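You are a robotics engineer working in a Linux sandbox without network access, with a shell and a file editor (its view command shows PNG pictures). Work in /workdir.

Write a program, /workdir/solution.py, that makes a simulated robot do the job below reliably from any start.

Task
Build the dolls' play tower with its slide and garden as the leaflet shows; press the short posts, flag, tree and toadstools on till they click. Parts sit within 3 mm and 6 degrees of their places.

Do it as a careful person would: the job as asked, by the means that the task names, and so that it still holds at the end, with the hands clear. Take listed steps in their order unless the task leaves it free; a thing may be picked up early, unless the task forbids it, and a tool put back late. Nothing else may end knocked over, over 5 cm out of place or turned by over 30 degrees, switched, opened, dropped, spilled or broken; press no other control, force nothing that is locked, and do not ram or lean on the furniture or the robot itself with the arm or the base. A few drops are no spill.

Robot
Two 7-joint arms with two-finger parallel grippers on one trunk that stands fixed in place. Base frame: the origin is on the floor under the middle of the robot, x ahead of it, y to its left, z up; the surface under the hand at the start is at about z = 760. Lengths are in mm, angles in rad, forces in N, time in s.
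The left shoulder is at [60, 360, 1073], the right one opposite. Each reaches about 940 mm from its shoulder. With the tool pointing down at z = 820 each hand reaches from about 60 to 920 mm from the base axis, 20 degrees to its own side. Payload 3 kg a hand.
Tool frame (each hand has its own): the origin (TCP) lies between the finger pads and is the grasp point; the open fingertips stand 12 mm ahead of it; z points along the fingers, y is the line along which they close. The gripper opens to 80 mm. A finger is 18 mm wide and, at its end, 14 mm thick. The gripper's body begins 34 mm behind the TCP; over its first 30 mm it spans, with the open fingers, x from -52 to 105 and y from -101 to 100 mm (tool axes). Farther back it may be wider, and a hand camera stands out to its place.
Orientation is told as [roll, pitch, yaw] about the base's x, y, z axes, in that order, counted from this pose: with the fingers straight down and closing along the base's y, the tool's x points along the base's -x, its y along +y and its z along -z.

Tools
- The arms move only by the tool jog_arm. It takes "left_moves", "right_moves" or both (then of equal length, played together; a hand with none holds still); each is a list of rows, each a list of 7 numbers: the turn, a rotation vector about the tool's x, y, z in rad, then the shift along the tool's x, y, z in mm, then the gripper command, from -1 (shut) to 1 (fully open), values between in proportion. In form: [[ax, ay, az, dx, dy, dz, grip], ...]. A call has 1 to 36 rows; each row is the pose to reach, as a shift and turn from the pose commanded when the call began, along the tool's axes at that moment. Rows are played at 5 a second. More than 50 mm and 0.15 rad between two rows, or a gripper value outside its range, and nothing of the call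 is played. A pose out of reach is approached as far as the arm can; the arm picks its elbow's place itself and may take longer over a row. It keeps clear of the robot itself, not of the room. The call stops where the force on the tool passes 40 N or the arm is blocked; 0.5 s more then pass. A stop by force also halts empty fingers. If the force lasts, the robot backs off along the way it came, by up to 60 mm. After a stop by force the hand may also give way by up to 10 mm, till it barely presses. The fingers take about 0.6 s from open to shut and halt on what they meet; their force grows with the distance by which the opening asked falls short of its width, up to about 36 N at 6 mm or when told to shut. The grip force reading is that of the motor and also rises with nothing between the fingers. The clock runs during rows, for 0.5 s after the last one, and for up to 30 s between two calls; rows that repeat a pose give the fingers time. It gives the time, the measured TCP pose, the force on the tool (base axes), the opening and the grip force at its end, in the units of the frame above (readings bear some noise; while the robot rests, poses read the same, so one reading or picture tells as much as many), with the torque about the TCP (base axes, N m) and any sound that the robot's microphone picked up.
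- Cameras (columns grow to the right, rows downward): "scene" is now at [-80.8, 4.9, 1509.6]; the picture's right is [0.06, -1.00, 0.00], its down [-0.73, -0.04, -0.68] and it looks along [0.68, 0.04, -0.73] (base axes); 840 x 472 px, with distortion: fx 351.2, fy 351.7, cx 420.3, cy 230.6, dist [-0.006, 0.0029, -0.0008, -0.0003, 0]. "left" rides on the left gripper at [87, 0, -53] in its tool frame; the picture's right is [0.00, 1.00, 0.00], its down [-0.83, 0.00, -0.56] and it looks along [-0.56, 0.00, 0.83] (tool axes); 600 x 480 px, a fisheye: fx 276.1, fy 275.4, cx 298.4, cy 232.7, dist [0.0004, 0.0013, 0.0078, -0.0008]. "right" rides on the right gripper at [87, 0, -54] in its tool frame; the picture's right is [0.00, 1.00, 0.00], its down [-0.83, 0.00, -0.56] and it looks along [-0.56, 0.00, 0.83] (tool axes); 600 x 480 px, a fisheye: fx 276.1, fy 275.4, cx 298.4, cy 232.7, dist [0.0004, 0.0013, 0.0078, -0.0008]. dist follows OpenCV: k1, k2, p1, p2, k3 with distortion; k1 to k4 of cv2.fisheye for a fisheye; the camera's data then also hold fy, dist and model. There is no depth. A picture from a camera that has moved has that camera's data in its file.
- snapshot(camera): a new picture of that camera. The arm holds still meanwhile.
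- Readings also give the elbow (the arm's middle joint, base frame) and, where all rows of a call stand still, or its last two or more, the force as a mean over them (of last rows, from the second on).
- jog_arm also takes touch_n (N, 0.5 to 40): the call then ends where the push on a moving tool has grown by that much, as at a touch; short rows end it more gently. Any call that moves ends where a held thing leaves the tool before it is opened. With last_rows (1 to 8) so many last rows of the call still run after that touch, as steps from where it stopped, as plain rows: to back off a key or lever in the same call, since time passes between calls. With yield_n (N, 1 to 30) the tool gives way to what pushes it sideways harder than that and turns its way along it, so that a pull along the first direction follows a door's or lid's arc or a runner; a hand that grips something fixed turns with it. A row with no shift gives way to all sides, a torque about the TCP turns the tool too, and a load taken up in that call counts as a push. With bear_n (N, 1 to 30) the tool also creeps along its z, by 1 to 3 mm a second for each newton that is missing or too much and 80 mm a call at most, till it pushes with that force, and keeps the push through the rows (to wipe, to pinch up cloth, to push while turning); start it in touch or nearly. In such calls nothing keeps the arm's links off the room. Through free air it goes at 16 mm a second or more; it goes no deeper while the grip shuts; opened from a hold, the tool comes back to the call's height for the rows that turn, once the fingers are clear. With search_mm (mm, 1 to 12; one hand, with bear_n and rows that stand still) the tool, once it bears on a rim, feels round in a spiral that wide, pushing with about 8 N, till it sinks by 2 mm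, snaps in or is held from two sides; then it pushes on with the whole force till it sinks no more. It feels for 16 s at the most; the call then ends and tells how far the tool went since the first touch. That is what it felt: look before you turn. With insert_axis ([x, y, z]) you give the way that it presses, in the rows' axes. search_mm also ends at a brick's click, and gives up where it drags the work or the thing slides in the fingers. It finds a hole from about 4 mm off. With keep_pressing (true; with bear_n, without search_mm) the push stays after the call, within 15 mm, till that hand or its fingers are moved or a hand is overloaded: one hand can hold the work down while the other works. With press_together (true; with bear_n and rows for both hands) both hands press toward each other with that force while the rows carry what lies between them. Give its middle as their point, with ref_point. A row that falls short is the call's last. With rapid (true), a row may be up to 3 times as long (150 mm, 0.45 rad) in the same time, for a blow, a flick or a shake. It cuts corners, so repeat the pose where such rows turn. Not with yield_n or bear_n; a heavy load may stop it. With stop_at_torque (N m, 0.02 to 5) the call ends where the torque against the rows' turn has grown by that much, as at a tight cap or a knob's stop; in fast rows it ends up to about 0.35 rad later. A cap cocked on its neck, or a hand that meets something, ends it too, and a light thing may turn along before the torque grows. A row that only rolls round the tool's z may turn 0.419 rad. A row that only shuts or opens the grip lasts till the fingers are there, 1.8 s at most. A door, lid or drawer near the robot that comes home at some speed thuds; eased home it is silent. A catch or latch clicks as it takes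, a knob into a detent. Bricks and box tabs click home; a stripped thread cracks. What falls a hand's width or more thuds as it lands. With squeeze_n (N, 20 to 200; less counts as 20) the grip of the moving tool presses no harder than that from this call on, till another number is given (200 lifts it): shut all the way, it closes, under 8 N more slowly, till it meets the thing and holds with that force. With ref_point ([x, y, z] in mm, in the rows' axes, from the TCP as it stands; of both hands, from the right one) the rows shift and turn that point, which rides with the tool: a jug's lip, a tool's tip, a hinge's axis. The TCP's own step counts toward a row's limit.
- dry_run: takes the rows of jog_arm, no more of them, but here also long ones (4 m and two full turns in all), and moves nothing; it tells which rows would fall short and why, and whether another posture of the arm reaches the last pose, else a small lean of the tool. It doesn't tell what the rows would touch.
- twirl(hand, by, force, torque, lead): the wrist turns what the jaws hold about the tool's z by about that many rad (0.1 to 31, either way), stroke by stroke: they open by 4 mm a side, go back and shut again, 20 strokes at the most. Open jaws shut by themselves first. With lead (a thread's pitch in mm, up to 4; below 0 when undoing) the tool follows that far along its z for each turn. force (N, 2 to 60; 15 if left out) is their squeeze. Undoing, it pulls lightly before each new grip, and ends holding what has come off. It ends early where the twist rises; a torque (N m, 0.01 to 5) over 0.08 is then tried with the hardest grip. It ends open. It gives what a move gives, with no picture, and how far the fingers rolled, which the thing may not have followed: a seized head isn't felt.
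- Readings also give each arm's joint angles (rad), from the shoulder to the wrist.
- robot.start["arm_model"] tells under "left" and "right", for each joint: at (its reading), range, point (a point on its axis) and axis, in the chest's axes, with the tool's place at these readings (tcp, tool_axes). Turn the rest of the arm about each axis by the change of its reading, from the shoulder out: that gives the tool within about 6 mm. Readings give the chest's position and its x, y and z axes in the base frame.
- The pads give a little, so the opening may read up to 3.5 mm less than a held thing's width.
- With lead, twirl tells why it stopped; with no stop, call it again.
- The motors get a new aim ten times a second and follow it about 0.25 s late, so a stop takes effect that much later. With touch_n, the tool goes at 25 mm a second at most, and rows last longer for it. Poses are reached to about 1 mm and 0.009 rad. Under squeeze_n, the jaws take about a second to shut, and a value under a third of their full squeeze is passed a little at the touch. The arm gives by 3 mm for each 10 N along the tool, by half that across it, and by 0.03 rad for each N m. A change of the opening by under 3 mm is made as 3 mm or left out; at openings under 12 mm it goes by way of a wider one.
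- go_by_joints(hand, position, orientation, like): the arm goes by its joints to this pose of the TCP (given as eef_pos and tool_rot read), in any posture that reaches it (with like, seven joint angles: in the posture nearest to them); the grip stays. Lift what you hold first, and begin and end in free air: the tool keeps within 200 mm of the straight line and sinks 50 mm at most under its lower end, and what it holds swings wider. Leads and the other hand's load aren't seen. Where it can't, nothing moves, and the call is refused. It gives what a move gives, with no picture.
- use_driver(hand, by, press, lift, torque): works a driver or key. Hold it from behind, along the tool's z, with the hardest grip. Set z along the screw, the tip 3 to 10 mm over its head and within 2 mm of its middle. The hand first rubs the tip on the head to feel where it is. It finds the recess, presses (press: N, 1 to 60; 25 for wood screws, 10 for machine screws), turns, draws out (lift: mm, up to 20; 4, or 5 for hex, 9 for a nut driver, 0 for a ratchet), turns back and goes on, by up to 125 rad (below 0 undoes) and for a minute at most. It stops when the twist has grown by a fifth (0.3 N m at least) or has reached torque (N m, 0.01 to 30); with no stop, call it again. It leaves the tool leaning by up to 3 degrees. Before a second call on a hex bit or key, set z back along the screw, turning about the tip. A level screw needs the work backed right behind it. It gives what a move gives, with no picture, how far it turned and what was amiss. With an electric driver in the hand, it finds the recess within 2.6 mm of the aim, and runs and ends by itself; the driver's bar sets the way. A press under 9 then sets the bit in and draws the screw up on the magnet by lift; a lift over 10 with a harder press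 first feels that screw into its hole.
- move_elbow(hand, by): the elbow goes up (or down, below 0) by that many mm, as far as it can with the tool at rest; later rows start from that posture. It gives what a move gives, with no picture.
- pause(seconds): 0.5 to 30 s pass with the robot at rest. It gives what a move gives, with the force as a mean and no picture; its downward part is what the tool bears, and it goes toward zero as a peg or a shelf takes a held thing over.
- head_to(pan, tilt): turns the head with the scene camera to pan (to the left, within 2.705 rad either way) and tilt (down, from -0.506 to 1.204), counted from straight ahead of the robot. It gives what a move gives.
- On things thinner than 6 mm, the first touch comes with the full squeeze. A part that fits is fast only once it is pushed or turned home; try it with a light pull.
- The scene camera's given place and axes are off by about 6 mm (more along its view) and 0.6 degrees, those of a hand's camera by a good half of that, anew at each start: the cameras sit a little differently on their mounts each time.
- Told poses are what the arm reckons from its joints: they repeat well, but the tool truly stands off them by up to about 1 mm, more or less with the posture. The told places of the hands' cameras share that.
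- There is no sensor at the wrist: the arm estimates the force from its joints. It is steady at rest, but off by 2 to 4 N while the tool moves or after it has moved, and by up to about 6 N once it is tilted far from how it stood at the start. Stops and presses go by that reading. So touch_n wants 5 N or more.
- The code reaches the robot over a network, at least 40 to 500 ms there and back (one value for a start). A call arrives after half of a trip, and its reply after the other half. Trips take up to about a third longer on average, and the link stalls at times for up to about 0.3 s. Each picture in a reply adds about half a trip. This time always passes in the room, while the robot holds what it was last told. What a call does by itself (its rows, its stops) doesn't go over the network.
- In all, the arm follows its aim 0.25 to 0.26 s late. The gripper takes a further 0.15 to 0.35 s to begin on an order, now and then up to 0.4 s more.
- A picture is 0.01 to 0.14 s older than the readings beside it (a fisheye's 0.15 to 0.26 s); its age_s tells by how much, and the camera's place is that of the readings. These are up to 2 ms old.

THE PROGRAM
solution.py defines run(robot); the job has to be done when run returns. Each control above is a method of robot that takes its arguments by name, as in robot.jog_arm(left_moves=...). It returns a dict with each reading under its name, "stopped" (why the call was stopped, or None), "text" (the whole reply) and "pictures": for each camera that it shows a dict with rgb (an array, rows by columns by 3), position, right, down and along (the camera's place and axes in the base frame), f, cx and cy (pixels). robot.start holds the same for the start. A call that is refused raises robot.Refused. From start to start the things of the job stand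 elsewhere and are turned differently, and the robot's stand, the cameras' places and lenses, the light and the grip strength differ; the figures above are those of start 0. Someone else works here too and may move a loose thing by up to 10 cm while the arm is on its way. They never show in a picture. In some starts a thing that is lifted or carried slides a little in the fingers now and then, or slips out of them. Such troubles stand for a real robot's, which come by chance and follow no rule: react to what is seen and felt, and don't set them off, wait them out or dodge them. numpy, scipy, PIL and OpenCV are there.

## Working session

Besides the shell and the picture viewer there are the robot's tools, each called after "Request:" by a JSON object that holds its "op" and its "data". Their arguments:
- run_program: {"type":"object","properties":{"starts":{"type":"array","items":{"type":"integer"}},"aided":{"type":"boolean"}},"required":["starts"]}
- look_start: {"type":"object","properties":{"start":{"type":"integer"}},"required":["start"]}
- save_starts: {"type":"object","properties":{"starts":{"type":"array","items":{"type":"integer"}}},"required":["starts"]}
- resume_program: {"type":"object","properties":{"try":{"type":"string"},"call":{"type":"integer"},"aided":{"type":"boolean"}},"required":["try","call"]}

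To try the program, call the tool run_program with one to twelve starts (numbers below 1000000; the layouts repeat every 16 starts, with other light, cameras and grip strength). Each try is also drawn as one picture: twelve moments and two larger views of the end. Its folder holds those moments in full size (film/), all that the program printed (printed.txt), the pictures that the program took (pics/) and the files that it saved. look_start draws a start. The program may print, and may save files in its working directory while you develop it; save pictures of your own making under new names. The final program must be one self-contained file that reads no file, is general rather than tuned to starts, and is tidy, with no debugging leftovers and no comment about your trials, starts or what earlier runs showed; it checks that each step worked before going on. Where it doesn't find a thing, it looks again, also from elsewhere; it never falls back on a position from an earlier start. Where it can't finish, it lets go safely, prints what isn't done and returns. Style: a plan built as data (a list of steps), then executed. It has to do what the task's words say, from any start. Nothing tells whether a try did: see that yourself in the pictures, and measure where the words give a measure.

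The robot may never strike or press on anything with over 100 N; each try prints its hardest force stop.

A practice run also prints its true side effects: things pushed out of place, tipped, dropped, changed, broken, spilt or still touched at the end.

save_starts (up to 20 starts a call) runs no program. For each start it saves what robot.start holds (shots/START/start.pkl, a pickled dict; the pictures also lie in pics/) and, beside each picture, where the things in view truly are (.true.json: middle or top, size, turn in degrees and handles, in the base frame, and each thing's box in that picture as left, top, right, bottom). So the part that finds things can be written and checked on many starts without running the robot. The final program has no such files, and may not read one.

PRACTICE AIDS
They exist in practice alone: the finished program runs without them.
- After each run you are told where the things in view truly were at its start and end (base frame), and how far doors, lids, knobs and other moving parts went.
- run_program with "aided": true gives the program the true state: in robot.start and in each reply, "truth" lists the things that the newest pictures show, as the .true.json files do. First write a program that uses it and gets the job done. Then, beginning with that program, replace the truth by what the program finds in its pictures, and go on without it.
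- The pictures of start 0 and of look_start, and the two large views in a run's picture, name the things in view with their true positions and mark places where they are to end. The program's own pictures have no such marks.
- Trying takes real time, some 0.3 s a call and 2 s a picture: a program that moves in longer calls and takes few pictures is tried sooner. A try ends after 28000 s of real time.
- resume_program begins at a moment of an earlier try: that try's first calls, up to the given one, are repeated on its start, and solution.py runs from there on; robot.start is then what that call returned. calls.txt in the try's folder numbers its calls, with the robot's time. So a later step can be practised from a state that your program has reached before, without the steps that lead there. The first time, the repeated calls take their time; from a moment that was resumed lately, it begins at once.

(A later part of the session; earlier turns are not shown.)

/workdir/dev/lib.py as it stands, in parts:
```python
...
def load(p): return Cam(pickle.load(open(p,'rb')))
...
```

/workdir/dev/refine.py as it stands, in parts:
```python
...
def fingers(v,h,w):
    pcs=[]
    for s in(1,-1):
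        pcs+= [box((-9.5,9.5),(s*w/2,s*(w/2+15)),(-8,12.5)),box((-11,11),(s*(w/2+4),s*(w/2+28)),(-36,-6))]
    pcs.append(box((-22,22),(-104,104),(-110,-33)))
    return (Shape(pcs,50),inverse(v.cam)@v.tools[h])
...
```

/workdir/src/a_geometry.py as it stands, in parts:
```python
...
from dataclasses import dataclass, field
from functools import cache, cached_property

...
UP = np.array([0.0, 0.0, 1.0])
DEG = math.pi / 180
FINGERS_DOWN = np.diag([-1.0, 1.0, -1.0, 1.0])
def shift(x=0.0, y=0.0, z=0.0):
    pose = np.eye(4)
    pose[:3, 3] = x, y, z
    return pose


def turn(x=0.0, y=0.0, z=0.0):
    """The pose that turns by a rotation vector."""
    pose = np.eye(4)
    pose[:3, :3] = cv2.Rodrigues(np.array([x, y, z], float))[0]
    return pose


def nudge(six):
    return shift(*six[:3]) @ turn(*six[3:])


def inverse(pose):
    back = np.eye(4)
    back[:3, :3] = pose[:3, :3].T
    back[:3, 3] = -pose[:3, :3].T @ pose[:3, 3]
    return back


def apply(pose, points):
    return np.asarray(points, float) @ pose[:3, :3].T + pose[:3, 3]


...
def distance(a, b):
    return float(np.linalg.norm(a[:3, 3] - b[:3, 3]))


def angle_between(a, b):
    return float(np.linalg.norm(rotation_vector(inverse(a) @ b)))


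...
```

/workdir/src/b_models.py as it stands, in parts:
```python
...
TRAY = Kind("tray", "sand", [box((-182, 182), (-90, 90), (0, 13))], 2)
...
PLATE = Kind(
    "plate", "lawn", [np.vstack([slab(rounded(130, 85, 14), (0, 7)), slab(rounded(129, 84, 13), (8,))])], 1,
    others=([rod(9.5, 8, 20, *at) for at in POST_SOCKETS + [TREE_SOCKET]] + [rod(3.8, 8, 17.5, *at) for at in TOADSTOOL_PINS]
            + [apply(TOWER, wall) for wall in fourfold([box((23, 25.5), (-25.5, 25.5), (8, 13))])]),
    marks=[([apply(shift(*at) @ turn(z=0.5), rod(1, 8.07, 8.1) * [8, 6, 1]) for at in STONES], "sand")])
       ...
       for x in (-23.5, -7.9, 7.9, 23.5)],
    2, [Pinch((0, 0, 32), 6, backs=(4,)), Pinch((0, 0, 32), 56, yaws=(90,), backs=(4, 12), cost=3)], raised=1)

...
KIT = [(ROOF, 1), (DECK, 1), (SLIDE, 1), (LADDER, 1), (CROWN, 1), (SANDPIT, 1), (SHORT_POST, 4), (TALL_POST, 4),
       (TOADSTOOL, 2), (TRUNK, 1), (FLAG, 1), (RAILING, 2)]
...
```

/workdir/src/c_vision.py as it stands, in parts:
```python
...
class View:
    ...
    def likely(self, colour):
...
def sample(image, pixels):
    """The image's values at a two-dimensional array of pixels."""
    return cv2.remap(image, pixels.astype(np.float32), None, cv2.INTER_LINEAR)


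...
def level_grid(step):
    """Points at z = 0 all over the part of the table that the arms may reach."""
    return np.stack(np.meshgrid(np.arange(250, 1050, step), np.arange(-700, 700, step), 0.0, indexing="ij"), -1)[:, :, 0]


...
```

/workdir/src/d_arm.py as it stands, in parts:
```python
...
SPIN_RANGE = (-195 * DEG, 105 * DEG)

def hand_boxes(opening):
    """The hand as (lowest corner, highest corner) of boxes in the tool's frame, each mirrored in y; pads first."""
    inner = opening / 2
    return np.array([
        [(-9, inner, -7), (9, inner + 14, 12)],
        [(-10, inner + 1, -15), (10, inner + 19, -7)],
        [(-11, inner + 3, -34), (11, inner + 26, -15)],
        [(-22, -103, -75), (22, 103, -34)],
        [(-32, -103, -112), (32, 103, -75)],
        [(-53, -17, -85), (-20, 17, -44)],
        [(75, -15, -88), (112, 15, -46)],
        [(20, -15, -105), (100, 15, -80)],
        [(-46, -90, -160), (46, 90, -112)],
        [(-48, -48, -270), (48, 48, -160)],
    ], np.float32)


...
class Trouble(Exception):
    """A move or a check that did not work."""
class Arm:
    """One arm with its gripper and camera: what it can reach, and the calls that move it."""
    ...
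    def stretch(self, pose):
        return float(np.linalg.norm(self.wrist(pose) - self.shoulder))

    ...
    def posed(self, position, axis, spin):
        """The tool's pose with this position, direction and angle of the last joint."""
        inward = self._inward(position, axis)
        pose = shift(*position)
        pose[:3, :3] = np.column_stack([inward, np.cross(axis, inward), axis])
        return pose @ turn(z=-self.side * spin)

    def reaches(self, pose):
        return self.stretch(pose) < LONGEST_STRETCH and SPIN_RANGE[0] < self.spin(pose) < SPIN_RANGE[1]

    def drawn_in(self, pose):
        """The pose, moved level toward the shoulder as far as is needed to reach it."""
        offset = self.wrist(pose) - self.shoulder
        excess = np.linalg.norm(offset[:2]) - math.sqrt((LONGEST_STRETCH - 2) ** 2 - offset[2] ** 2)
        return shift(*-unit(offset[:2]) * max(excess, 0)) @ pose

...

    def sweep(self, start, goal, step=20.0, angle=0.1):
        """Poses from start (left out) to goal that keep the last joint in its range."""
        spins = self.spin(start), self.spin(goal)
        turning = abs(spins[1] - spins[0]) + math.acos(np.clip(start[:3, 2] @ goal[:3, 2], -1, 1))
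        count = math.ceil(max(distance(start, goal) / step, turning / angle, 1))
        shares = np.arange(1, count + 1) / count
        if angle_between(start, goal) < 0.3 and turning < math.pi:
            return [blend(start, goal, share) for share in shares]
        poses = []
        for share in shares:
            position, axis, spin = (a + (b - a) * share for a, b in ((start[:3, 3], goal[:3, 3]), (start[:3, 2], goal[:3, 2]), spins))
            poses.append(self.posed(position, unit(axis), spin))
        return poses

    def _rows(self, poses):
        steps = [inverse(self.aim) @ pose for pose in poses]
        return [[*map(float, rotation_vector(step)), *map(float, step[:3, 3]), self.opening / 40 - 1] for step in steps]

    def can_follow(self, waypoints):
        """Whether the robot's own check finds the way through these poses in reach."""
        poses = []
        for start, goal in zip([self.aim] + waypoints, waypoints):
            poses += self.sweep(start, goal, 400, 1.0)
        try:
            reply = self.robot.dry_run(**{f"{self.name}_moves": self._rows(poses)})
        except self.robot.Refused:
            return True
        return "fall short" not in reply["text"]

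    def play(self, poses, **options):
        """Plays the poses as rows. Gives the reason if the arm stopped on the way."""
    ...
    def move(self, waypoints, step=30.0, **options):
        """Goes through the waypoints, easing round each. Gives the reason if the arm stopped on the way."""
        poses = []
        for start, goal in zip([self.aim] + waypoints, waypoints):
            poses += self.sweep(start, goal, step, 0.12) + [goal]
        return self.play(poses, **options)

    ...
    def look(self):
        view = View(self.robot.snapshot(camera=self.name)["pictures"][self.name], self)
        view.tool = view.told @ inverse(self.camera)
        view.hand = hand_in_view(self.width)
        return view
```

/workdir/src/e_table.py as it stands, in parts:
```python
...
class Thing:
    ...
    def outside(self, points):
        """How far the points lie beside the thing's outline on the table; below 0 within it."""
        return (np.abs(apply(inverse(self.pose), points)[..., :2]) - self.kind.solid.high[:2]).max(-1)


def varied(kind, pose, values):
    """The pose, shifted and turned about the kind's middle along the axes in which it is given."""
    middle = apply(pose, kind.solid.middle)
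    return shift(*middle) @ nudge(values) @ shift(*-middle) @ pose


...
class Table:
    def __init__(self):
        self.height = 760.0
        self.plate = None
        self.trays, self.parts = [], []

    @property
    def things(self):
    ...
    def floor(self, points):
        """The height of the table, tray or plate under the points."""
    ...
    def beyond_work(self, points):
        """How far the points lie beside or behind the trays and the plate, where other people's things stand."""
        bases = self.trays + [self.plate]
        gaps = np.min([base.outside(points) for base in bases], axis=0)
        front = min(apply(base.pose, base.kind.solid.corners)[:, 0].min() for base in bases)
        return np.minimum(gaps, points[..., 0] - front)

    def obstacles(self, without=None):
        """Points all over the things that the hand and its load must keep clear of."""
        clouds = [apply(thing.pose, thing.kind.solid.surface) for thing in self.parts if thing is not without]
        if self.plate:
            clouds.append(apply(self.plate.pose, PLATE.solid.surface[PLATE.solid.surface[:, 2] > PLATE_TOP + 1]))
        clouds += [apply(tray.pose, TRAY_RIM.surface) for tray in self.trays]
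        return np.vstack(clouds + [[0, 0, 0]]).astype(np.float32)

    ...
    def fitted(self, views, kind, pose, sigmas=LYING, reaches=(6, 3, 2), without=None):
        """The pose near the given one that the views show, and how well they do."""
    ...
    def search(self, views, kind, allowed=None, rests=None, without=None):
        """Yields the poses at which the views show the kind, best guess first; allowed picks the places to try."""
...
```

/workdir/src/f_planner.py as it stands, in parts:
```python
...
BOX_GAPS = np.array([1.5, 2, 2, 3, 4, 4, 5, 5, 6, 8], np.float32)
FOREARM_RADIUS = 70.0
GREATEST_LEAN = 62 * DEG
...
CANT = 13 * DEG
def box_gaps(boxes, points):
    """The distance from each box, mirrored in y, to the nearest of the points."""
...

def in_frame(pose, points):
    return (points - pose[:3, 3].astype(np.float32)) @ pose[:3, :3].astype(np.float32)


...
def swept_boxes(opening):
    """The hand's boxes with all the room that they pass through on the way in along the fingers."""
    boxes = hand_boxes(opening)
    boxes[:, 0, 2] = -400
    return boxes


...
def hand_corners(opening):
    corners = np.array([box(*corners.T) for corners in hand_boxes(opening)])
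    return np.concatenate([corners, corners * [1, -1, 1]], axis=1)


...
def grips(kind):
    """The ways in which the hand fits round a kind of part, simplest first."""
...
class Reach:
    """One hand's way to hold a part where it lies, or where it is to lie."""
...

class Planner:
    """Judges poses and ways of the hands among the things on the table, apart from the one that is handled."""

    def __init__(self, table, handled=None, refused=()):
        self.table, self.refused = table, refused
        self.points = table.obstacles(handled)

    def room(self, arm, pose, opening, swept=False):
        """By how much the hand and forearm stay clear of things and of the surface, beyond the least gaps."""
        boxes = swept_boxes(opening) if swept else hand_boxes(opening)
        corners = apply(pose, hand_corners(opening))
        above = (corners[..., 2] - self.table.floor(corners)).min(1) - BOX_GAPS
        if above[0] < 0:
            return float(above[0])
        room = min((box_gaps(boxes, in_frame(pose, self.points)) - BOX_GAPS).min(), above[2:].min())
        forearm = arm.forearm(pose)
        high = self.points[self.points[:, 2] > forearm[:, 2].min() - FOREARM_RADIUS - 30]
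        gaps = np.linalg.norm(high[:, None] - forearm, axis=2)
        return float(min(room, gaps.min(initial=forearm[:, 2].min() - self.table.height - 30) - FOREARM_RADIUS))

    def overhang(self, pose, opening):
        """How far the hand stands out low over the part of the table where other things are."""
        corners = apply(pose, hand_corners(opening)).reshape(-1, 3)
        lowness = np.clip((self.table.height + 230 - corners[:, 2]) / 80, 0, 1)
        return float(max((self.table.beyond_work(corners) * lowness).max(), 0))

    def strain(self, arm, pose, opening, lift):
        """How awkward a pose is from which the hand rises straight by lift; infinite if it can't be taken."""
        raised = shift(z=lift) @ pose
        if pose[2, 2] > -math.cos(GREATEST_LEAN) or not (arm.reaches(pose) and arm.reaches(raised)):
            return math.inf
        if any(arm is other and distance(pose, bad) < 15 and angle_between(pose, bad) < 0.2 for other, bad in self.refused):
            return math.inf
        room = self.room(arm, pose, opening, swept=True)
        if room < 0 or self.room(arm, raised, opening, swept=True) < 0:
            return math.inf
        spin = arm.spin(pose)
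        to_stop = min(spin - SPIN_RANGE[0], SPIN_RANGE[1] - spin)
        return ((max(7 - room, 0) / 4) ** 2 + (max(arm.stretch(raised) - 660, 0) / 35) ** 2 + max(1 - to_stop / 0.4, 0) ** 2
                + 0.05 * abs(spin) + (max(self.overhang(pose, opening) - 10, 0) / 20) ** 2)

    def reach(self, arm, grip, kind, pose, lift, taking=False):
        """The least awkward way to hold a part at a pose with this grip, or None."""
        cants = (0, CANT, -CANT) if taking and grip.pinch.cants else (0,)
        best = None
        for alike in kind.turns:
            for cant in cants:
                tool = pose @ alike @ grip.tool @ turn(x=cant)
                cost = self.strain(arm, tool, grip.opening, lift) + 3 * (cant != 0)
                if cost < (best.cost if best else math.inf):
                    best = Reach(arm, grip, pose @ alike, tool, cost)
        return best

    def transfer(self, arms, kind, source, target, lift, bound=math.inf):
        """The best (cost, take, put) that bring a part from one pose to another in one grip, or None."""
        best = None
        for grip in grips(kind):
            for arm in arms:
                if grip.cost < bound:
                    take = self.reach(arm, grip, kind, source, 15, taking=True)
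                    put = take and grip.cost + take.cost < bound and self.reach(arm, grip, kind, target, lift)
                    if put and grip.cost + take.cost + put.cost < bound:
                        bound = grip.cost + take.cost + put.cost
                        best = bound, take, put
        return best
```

View /workdir/pics/v.png

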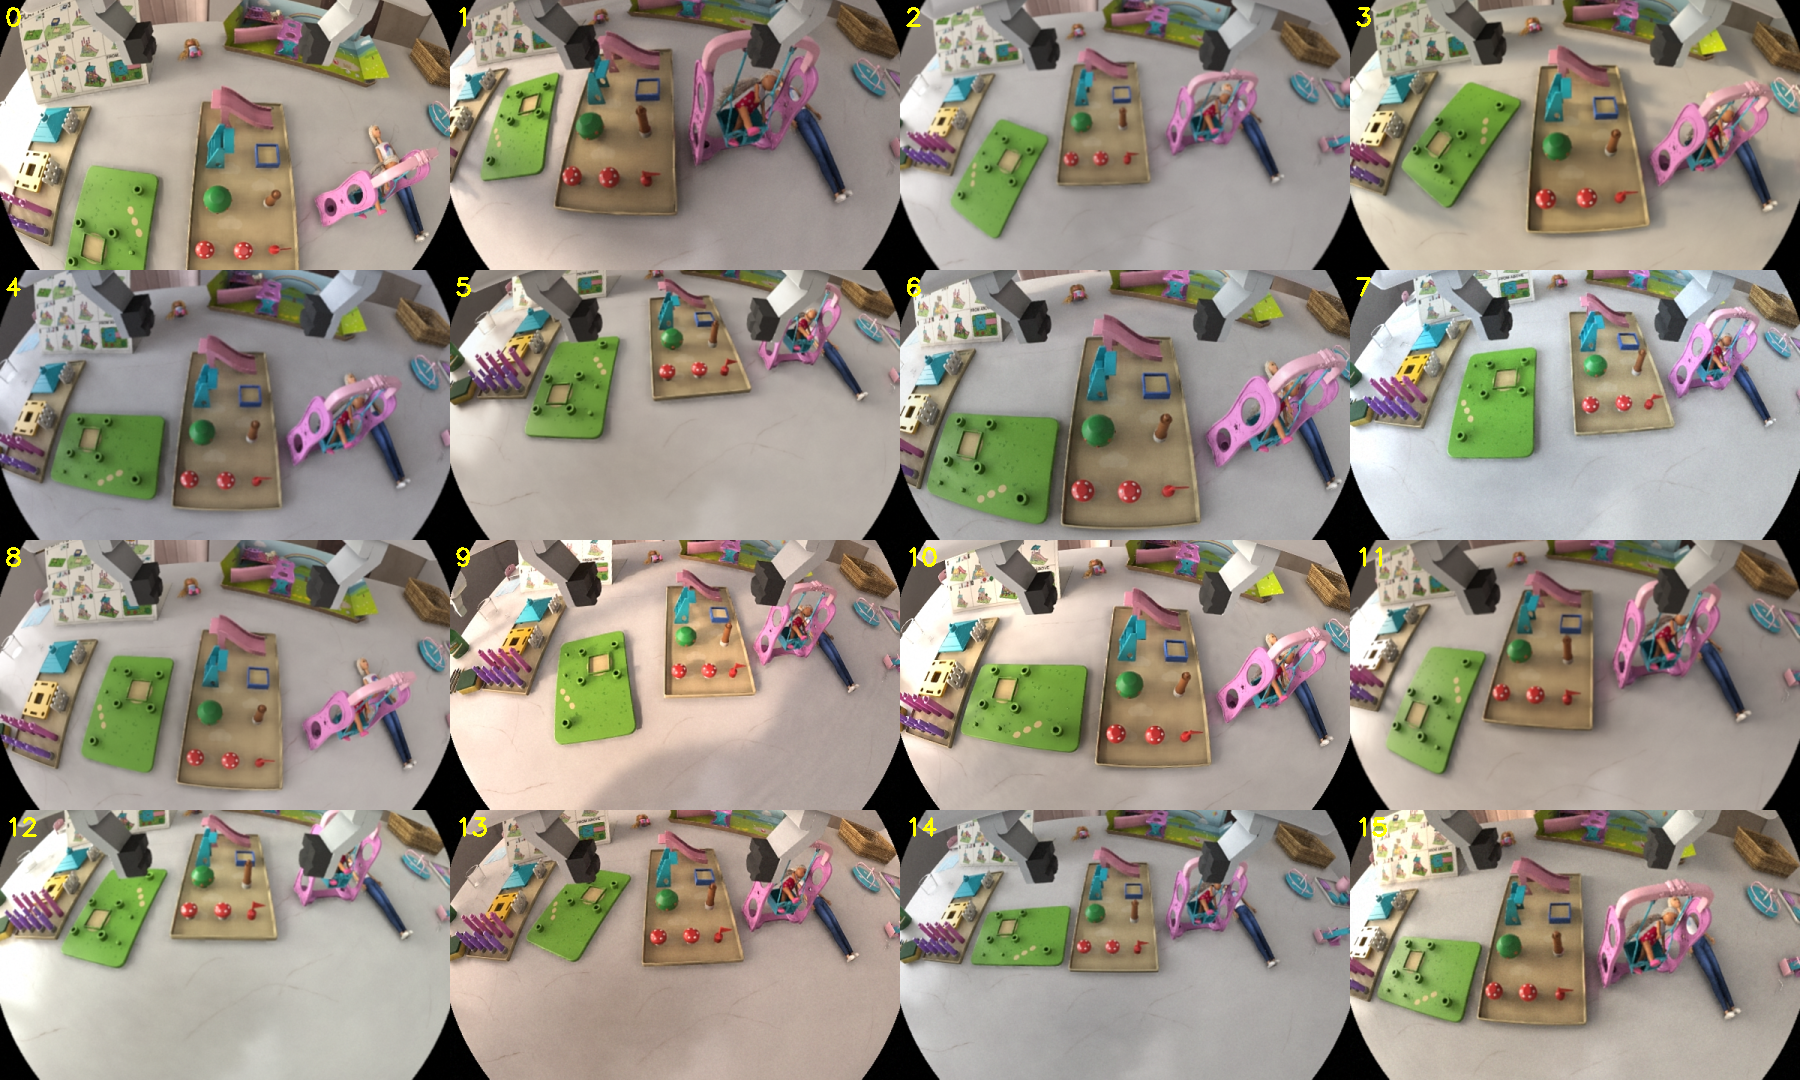

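```bash
cd /workdir && ls runs/007_start6/pics | head && head -5 runs/007_start6/calls.txt && python - <<'E'
s=open('src/e_table.py').read()
s=s.replace('''        self.trays, self.parts = [], []
''','''        self.trays, self.parts = [], []
        self.clutter = np.zeros((0, 3), np.float32)
''')
s=s.replace('''        bases = self.trays + [self.plate]
''','''        bases = self.trays + [self.plate] * (self.plate is not None)
        if not bases:
            return np.full(points.shape[:-1], 200.0)
''')
s=s.replace('''    def obstacles(self''','''    def map_clutter(self, views):
        """Keeps the points near the work through which no view shows a bare surface."""
        points = (level_grid(8.0).reshape(-1, 1, 3) + np.outer(self.height + np.arange(16, 270, 8.0), UP))
        beyond = self.beyond_work(points[:, 0])
        points = points[(beyond > 8) & (beyond < 140)]
        hidden, bare = np.zeros(points.shape[:2]), np.zeros(points.shape[:2], bool)
        for view in views:
            pixels = view.pixels(apply(inverse(view.pose), points))
            shown = sample(view.open_part, pixels) > 0.9
            surface = np.maximum.reduce([view.likely(colour) for colour in ("white", "sand", "lawn")])
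            clear = sample(cv2.blur(surface, (7, 7)), pixels) > 0.85
            bare |= shown & clear
            hidden += shown & ~clear
        self.clutter = points[~bare & (hidden >= 3)].astype(np.float32)

    def obstacles(self''')
open('src/e_table.py','w').write(s)

s=open('src/f_planner.py').read()
a=s.index('class Planner:')
s=s[:a]+'''class Planner:
    """Judges poses and ways of the hands among the things on the table, apart from the one that is handled."""

    def __init__(self, table, handled=None, refused=()):
        self.table, self.refused = table, refused
        self.points = table.obstacles(handled)
        self.crops = {}

    def near(self, pose):
        """The obstacles and the clutter that a hand at about this pose could touch."""
        cell = tuple((pose[:3, 3] / 20).round())
        if cell not in self.crops:
            middle = np.array(cell) * 20
            self.crops[cell] = [points[(np.linalg.norm(points[:, :2] - middle[:2], axis=1) < 300) & (points[:, 2] > middle[2] - 90)]
                                for points in (self.points, self.table.clutter)]
        return self.crops[cell]

    def room(self, arm, pose, opening, swept=False):
        """By how much the hand and forearm stay clear of the kit and the surface, and of the clutter."""
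        boxes = swept_boxes(opening) if swept else hand_boxes(opening)
        corners = apply(pose, hand_corners(opening))
        above = (corners[..., 2] - self.table.floor(corners)).min(1) - BOX_GAPS
        if above.min() < 0:
            return float(above.min()), 0.0
        forearm = arm.forearm(pose).astype(np.float32)
        rooms = []
        for points in self.near(pose):
            high = points[points[:, 2] > forearm[:, 2].min() - FOREARM_RADIUS - 25]
            to_forearm = np.linalg.norm(high[:, None] - forearm, axis=2).min(initial=forearm[:, 2].min() - self.table.height - 30)
            rooms.append(min((box_gaps(boxes, in_frame(pose, points)) - BOX_GAPS).min(), to_forearm - FOREARM_RADIUS))
        return float(min(rooms[0], above[2:].min())), float(rooms[1])

    def overhang(self, pose, opening):
        """How far the hand stands out low over the part of the table where other things are."""
        corners = apply(pose, hand_corners(opening)).reshape(-1, 3)
        lowness = np.clip((self.table.height + 270 - corners[:, 2]) / 120, 0, 1)
        return float(max((self.table.beyond_work(corners) * lowness).max(), 0))

    def strain(self, arm, pose, opening, lift, bound):
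        """How awkward a pose is from which the hand rises straight by lift; infinite if that is over bound."""
        raised = shift(z=lift) @ pose
        if pose[2, 2] > -math.cos(GREATEST_LEAN) or not (arm.reaches(pose) and arm.reaches(raised)):
            return math.inf
        if any(arm is other and distance(pose, bad) < 15 and angle_between(pose, bad) < 0.2 for other, bad in self.refused):
            return math.inf
        spin = arm.spin(pose)
        cost = ((max(arm.stretch(raised) - 650, 0) / 40) ** 2 + 0.05 * abs(spin)
                + max(1 - min(spin - SPIN_RANGE[0], SPIN_RANGE[1] - spin) / 0.4, 0) ** 2
                + (max(self.overhang(pose, opening) - 20, 0) / 45) ** 2)
        for at in (pose, raised):
            if cost >= bound:
                return math.inf
            room, to_clutter = self.room(arm, at, opening, swept=True)
            cost += 0.5 * (max(7 - room, 0) / 4) ** 2 + (max(12 - to_clutter, 0) / 4) ** 2 if room >= 0 else math.inf
        return cost if cost < bound else math.inf

    def reach(self, arm, grip, kind, pose, lift, bound=math.inf, taking=False):
        """The least awkward way to hold a part at a pose with this grip, or None."""
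        best = None
        for cant in (0, CANT, -CANT) if taking and grip.pinch.cants else (0,):
            for alike in kind.turns:
                tool, extra = pose @ alike @ grip.tool @ turn(x=cant), 3.0 * (cant != 0)
                cost = extra + self.strain(arm, tool, grip.opening, lift, bound - extra)
                if cost < bound:
                    best, bound = Reach(arm, grip, pose @ alike, tool, cost), cost
        return best

    def transfer(self, arms, kind, source, target, lift, bound=math.inf):
        """The best (cost, take, put) that bring a part from one pose to another in one grip, or None."""
        best = None
        for grip in grips(kind):
            for arm in arms:
                take = grip.cost < bound and self.reach(arm, grip, kind, source, 15, bound - grip.cost, taking=True)
                put = take and self.reach(arm, grip, kind, target, lift, bound - grip.cost - take.cost)
                if put:
                    bound = grip.cost + take.cost + put.cost
                    best = bound, take, put
        return best

    @cached_property
    def tree(self):
        return cKDTree(np.vstack([self.points, self.table.clutter]))

    def least_room(self, arm, poses, opening, load):
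        """The least room along the poses for the hand and for its load, given as points in the tool's frame."""
        least = math.inf
        for pose in poses:
            least = min(least, *self.room(arm, pose, opening))
            if load is not None:
                points = apply(pose, load)
                least = min(least, self.tree.query(points, distance_upper_bound=30)[0].min() - 2,
                            (points[:, 2] - self.table.floor(points)).min())
        return least

    def way_up(self, arm, pose, height, opening, load=None, straight=0.0):
        """Waypoints from a pose up to a height: first plumb by straight, then plumb or back along the fingers."""
        first = shift(z=straight) @ pose
        rise = height - first[2, 3]
        ways = []
        for direction in (UP, -pose[:3, 2])[::1 if load is not None else -1]:
            poses = [shift(*direction * part / direction[2]) @ first for part in np.linspace(0, max(rise, 0), int(rise / 12) + 2)]
            way = [first] + [pose for pose in poses if arm.reaches(pose)][-1:] + [arm.drawn_in(poses[-1])]
            room = self.least_room(arm, arm.through(way, 12)[1:], opening, load)
            ways.append((room, way))
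            if room > 3:
                break
        return max(ways, key=lambda pair: pair[0])[1]

    def route(self, arm, goal, opening, load=None, straight=(0.0, 0.0)):
        """The waypoints up from where the hand is, and those from above the goal down to it."""
        lowest = max(arm.aim[2, 3] + straight[0], goal[2, 3] + straight[1])
        for height in np.arange(lowest, max(lowest + 1, self.table.height + 480), 20):
            up, down = (self.way_up(arm, end, height, opening, load, part) for end, part in zip((arm.aim, goal), straight))
            across = arm.through([up[-1], down[-1]], 25)
            overhangs = [self.overhang(pose, opening) for pose in across]
            if (max(overhangs) < max(overhangs[0], overhangs[-1], 25) + 10 and all(map(arm.reaches, across[1:]))
                    and all(self.least_room(arm, [pose], opening, load) > 16 for pose in across)):
                return up, down[::-1]
        raise Trouble("there is no free way for the hand")


'''
s=s.replace('''def in_frame(''','''def in_frame(''')
open('src/f_planner.py','w').write(s)

s=open('src/d_arm.py').read()
s=s.replace('''def hand_boxes(opening):''','''@cache
def hand_boxes(opening):''')
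s=s.replace('''    def _rows(self''','''    def through(self, waypoints, step, angle=0.12):
        """Poses through the waypoints, with the first of them."""
        poses = waypoints[:1]
        for goal in waypoints[1:]:
            if distance(poses[-1], goal) > 0.01 or angle_between(poses[-1], goal) > 1e-4:
                poses += self.sweep(poses[-1], goal, step, angle)
        return poses

    def outlook(self, target, distance_off, spin, tilt):
        """The tool's pose from which the camera looks at the target, as nearly as the arm reaches."""
        toward = target - self.shoulder
        pose = turn(z=math.atan2(toward[1], toward[0]) + self.side * spin) @ turn(y=tilt) @ FINGERS_DOWN
        pose[:3, 3] = target - apply(pose @ self.camera, UP * distance_off)
        return self.drawn_in(pose)

    def _rows(self''')
s=s.replace('''        poses = []
        for start, goal in zip([self.aim] + waypoints, waypoints):
            poses += self.sweep(start, goal, 400, 1.0)
        try:''','''        poses = self.through([self.aim] + waypoints, 400, 1.0)
        try:''')
s=s.replace('''        for start, goal in zip([self.aim] + waypoints, waypoints):
            poses += self.sweep(start, goal, step, 0.12) + [goal]
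        return self.play(poses, **options)''','''        for start, goal in zip([self.aim] + waypoints, waypoints):
            leg = self.through([start, goal], step)[1:]
            poses += leg + leg[-1:]
        return self.play(poses, **options)''')
s=s.replace("def sweep(self, start, goal, step=20.0, angle=0.1):","def sweep(self, start, goal, step, angle):")
open('src/d_arm.py','w').write(s)
s=open('src/f_planner.py').read()
s=s.replace("    boxes = hand_boxes(opening)\n    boxes[:, 0, 2]","    boxes = hand_boxes(opening).copy()\n    boxes[:, 0, 2]")
open('src/f_planner.py','w').write(s)
s=open('src/b_models.py').read()
s=s.replace("backs=(4, 12), cost=3)","backs=(4, 12), cost=8)")
open('src/b_models.py','w').write(s)
E
cat > src/g_survey.py <<'E'
# ---------------------------------------------------------------------------
# Moving about and looking
# ---------------------------------------------------------------------------

# Spin and tilt (degrees) of the hand and the camera's distance for the views of the plate that calibrate a camera.
CALIBRATION_VIEWS = [(0, 0, 260), (75, 25, 215), (0, -18, 290), (-85, 5, 250), (-170, 32, 200), (-170, 0, 250)]
LOOKOUTS = [(540, 330), (620, 110), (760, 330), (420, 200)]
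GUARD = 9.0


class Surveyor:
    """Moves the hands freely and keeps the table's state up to date."""

    def __init__(self, robot):
        self.arms = [Arm(robot, "left"), Arm(robot, "right")]
        self.table = Table()

    def upright(self, arm, x, y, height):
        """The pose with the fingers down at a height above the table, as nearly as the arm reaches."""
        return arm.drawn_in(arm.posed(np.array([x, y, self.table.height + height]), -UP, 0.0))

    def checked(self, stopped):
        if stopped:
            raise Trouble(f"the arm stopped: {stopped}")

    def travel(self, arm, goal):
        """Takes an empty hand to a pose in free air."""
        up, down = Planner(self.table).route(arm, goal, arm.opening)
        self.checked(arm.move(up + down + [goal], 38))

    def park(self, arm):
        rest = self.upright(arm, 380, arm.side * 520, 340)
        if distance(arm.aim, rest) > 20:
            self.travel(arm, rest)

    def call_up(self, arm):
        """Gets the other hand out of the way."""
        for other in self.arms:
            if other is not arm:
                self.park(other)

    def find_bases(self):
        """Finds the plate and the trays; gives the views that were taken."""
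        table, views = self.table, []
        for x, y in LOOKOUTS:
            for arm in sorted(self.arms, key=lambda arm: -abs(arm.aim[1, 3])):
                if abs(y) < 250:
                    self.call_up(arm)
                self.travel(arm, self.upright(arm, x, arm.side * y, 330))
                views.append(arm.look())
            table.plate = next((Thing(PLATE, pose) for pose, _ in table.search(views, PLATE)), None)
            table.trays = []
            for pose, _ in table.search(views, TRAY):
                table.trays.append(Thing(TRAY, pose))
            if table.plate and len(table.trays) >= 2:
                break
        if not table.plate:
            raise Trouble("the plate is not to be seen")
        return views

    def calibrate(self, arm):
        """Finds how the camera really sits on the hand, from views of the plate; gives the views."""
        table, views = self.table, []
        for spin, tilt, distance_off in CALIBRATION_VIEWS:
            self.travel(arm, arm.outlook(table.plate.middle, distance_off, spin * DEG, tilt * DEG))
            views.append(arm.look())
        plate, mount = table.plate.pose, arm.mount
        sights = table.sights(views, PLATE, plate)

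        def poses_at(values):
            moved = varied(PLATE, plate, values[:6])
            return [inverse(sight[0].told @ mount @ nudge(values[6:])) @ moved for sight in sights]

        result = fit(sights, poses_at, (8, 8, 2, 0.002, 0.002, 0.05, 3, 3, 3, 0.01, 0.01, 0.01), (14, 7, 3, 2))
        print(f"{arm.name} camera: off by {result.values[6:9].round(1)} mm, {result.share:.0%} of the plate's outline fits")
        if result.share < 0.6:
            raise Trouble("the views of the plate do not agree")
        arm.mount = mount @ nudge(result.values[6:])
        table.plate.pose = varied(PLATE, plate, result.values[:6])
        table.height = table.plate.pose[2, 3]
        return views

    def view_tray(self, arm, tray):
        views = []
        x, y = tray.middle[:2]
        for ahead, outward, height in ((-100, -30, 220), (-30, 110, 290), (120, 90, 290), (90, -40, 220)):
            self.travel(arm, self.upright(arm, x + ahead, y + arm.side * outward, height))
            views.append(arm.look())
        return views

    def take_stock(self, views, allowed):
        """Adds the parts of the kit that are still missing, where the views show them."""
        for kind, count in KIT:
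            missing = count - sum(part.kind is kind for part in self.table.parts)
            for pose, _ in islice(self.table.search(views, kind, allowed), missing):
                self.table.parts.append(Thing(kind, pose, 300))

    def survey(self):
        table = self.table
        views, tray_views = self.find_bases(), {}
        for arm in self.arms:
            self.call_up(arm)
            views += self.calibrate(arm)
            for tray in table.trays:
                if tray.middle[1] * arm.side > 0:
                    tray_views[tray] = self.view_tray(arm, tray)
        for tray, seen in tray_views.items():
            tray.pose = table.fitted(seen, TRAY, shift(z=table.height - tray.pose[2, 3]) @ tray.pose, reaches=(10, 5, 3))[0]
            self.take_stock(seen, lambda points: tray.outside(points) < 5)
            views += seen
        table.map_clutter(views)


E
sed -i 's/^from functools import cache, cached_property/from functools import cache, cached_property\nfrom itertools import islice/' src/a_geometry.py
cat > dev/rec.py <<'E'
# dev only: records replies for replay
import pickle as _pk, traceback as _tb, time as _tm
class _Rec:
    def __init__(s,r): s._r=r; s.start=r.start; s.Refused=r.Refused; s.log=[]
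    def __getattr__(s,name):
        f=getattr(s._r,name)
        def call(**kw):
            try: rep=f(**kw)
            except s.Refused as e:
                s.log.append((name,kw,('refused',str(e)))); print('REFUSED',name,e); raise
            d=dict(rep)
            if d.get('pictures'): d['pictures']={c:{**p,'rgb':cv2.imencode('.png',np.asarray(p['rgb']))[1]} for c,p in d['pictures'].items()}
            s.log.append((name,kw,d)); return rep
        return call
_run=run
def run(robot):
    r=_Rec(robot); t=_tm.time()
    try: _run(r)
    except Exception: print(_tb.format_exc())
    finally:
        _pk.dump((robot.start,r.log),open('rec.pkl','wb')); print('calls',len(r.log),'real s',round(_tm.time()-t),'cpu s',round(_tm.process_time()))
E
cat > build.sh <<'E'
#!/bin/bash
# build.sh [extra dev files]  -> solution.py
cd /workdir; cat src/[a-z]_*.py "$@" > solution.py; python -m py_compile solution.py && wc -l solution.py
E
chmod +x build.sh
cat > dev/x_survey.py <<'E'
def run(robot):
    s=Surveyor(robot); s.survey()
    print([p.kind.name for p in s.table.parts].__len__(), len(s.table.clutter), s.table.height)
E
cat >> dev/core.py <<'E'
class Replay:
    class Refused(Exception): pass
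    class End(BaseException): pass
    def __init__(s,folder,stop=None):
        f=glob.glob(f'/workdir/runs/{folder}*/rec.pkl')[0]
        s.start,s.log=pickle.load(open(f,'rb')); s.n=0; s.stop=stop
    def __getattr__(s,name):
        def call(**kw):
            if s.n>=len(s.log) or s.n==s.stop: raise s.End()
            nm,k,rep=s.log[s.n]; s.n+=1
            if nm!=name: print('replay diverged at',s.n,nm,name); raise s.End()
            if isinstance(rep,tuple): raise s.Refused(rep[1])
            rep=dict(rep)
            if rep.get('pictures'): rep['pictures']={c:{**p,'rgb':cv2.imdecode(p['rgb'],1)} for c,p in rep['pictures'].items()}
            return rep
        return call
E
./build.sh dev/x_survey.py dev/rec.py
```

```text
000_left.json
000_left.png
000_right.json
000_right.png
000_scene.json
000_scene.png
005_right.json
005_right.png
008_right.json
008_right.png
1 3.6 s jog_arm
2 5.5 s jog_arm
3 7.7 s jog_arm
4 7.9 s snapshot
5 11.9 s jog_arm
1340 solution.py
```

Request:
{"op": "run_program", "data": {"starts": [0,5]}}

```text
start 0: the program ran to its end; ended at 98 s after 46 calls; force stops 0; side effects: none; picture: runs/008_start0/film.png
truly, at the start (base frame, mm): tower lawn plate middle [542.0, 108.0, 770.0], turned -3.0 degrees; toy sandpit middle [704.0, -189.0, 773.0], turned -91.0 degrees; tall post middle [550.0, 404.0, 808.0], turned -90.0 degrees; tall post middle [550.0, 360.0, 808.0], turned -90.0 degrees; tall post middle [550.0, 316.0, 808.0], turned -90.0 degrees; tall post middle [550.0, 272.0, 808.0], turned -90.0 degrees; tower deck middle [638.0, 368.0, 776.0], turned -90.0 degrees; slide chute middle [796.0, -147.0, 804.0], turned -91.0 degrees; toy ladder middle [707.0, -99.0, 804.0], turned 89.0 degrees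; toy railing middle [638.0, 274.0, 787.0], turned 0.0 degrees; toy railing middle [776.0, 274.0, 787.0], turned 0.0 degrees; tower roof middle [776.0, 366.0, 794.0], turned -90.0 degrees; short post middle [505.0, 404.0, 804.0], turned -90.0 degrees; short post middle [505.0, 360.0, 804.0], turned -90.0 degrees; short post middle [505.0, 316.0, 804.0], turned -90.0 degrees; short post middle [505.0, 272.0, 804.0], turned -90.0 degrees
truly, at the end (base frame, mm): tower lawn plate middle [542.0, 108.0, 770.0], turned -3.0 degrees; toy sandpit middle [704.0, -189.0, 773.0], turned -91.0 degrees; tall post middle [550.0, 404.0, 808.0], turned -90.0 degrees; tall post middle [550.0, 360.0, 808.0], turned -90.0 degrees; tall post middle [550.0, 316.0, 808.0], turned -90.0 degrees; tall post middle [550.0, 272.0, 808.0], turned -90.0 degrees; tower deck middle [638.0, 368.0, 776.0], turned -90.0 degrees; slide chute middle [796.0, -147.0, 804.0], turned -91.0 degrees; toy ladder middle [707.0, -99.0, 804.0], turned 89.0 degrees; toy railing middle [638.0, 274.0, 787.0], turned 0.0 degrees; toy railing middle [776.0, 274.0, 787.0], turned 0.0 degrees; tower roof middle [776.0, 366.0, 794.0], turned -90.0 degrees; short post middle [505.0, 404.0, 804.0], turned -90.0 degrees; short post middle [505.0, 360.0, 804.0], turned -90.0 degrees; short post middle [505.0, 316.0, 804.0], turned -90.0 degrees; short post middle [505.0, 272.0, 804.0], turned -90.0 degrees
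left camera: off by [0.9 2.3 1.2] mm, 90% of the plate's outline fits
right camera: off by [ 2.5 -2.6 -1.4] mm, 91% of the plate's outline fits
20 5754 760.5178045025287
calls 46 real s 97 cpu s 22

start 5: the program ran to its end; ended at 92 s after 46 calls; force stops 0; side effects: none; picture: runs/008_start5/film.png
truly, at the start (base frame, mm): tower lawn plate middle [630.0, -26.0, 770.0], turned 2.0 degrees; toy sandpit middle [819.0, -310.0, 773.0], turned -84.0 degrees; tall post middle [651.0, 247.0, 808.0], turned -89.0 degrees; tall post middle [652.0, 203.0, 808.0], turned -89.0 degrees; tall post middle [653.0, 159.0, 808.0], turned -89.0 degrees; tall post middle [653.0, 115.0, 808.0], turned -89.0 degrees; tower deck middle [740.0, 213.0, 776.0], turned -89.0 degrees; slide chute middle [903.0, -256.0, 804.0], turned -84.0 degrees; toy ladder middle [809.0, -220.0, 804.0], turned 96.0 degrees; toy railing middle [741.0, 119.0, 787.0], turned 1.0 degrees; toy railing middle [879.0, 121.0, 787.0], turned 1.0 degrees; tower roof middle [878.0, 213.0, 794.0], turned -89.0 degrees; short post middle [606.0, 246.0, 804.0], turned -89.0 degrees; short post middle [607.0, 202.0, 804.0], turned -89.0 degrees; short post middle [608.0, 158.0, 804.0], turned -89.0 degrees; short post middle [608.0, 114.0, 804.0], turned -89.0 degrees
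truly, at the end (base frame, mm): tower lawn plate middle [630.0, -26.0, 770.0], turned 2.0 degrees; toy sandpit middle [819.0, -310.0, 773.0], turned -84.0 degrees; tall post middle [651.0, 247.0, 808.0], turned -89.0 degrees; tall post middle [652.0, 203.0, 808.0], turned -89.0 degrees; tall post middle [653.0, 159.0, 808.0], turned -89.0 degrees; tall post middle [653.0, 115.0, 808.0], turned -89.0 degrees; tower deck middle [740.0, 213.0, 776.0], turned -89.0 degrees; slide chute middle [903.0, -256.0, 804.0], turned -84.0 degrees; toy ladder middle [809.0, -220.0, 804.0], turned 96.0 degrees; toy railing middle [741.0, 119.0, 787.0], turned 1.0 degrees; toy railing middle [879.0, 121.0, 787.0], turned 1.0 degrees; tower roof middle [878.0, 213.0, 794.0], turned -89.0 degrees; short post middle [606.0, 246.0, 804.0], turned -89.0 degrees; short post middle [607.0, 202.0, 804.0], turned -89.0 degrees; short post middle [608.0, 158.0, 804.0], turned -89.0 degrees; short post middle [608.0, 114.0, 804.0], turned -89.0 degrees
left camera: off by [-2.  -0.9 -2.2] mm, 87% of the plate's outline fits
right camera: off by [-1.7  1.1 -0.6] mm, 94% of the plate's outline fits
20 5277 760.8758395423217
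calls 46 real s 91 cpu s 23
```

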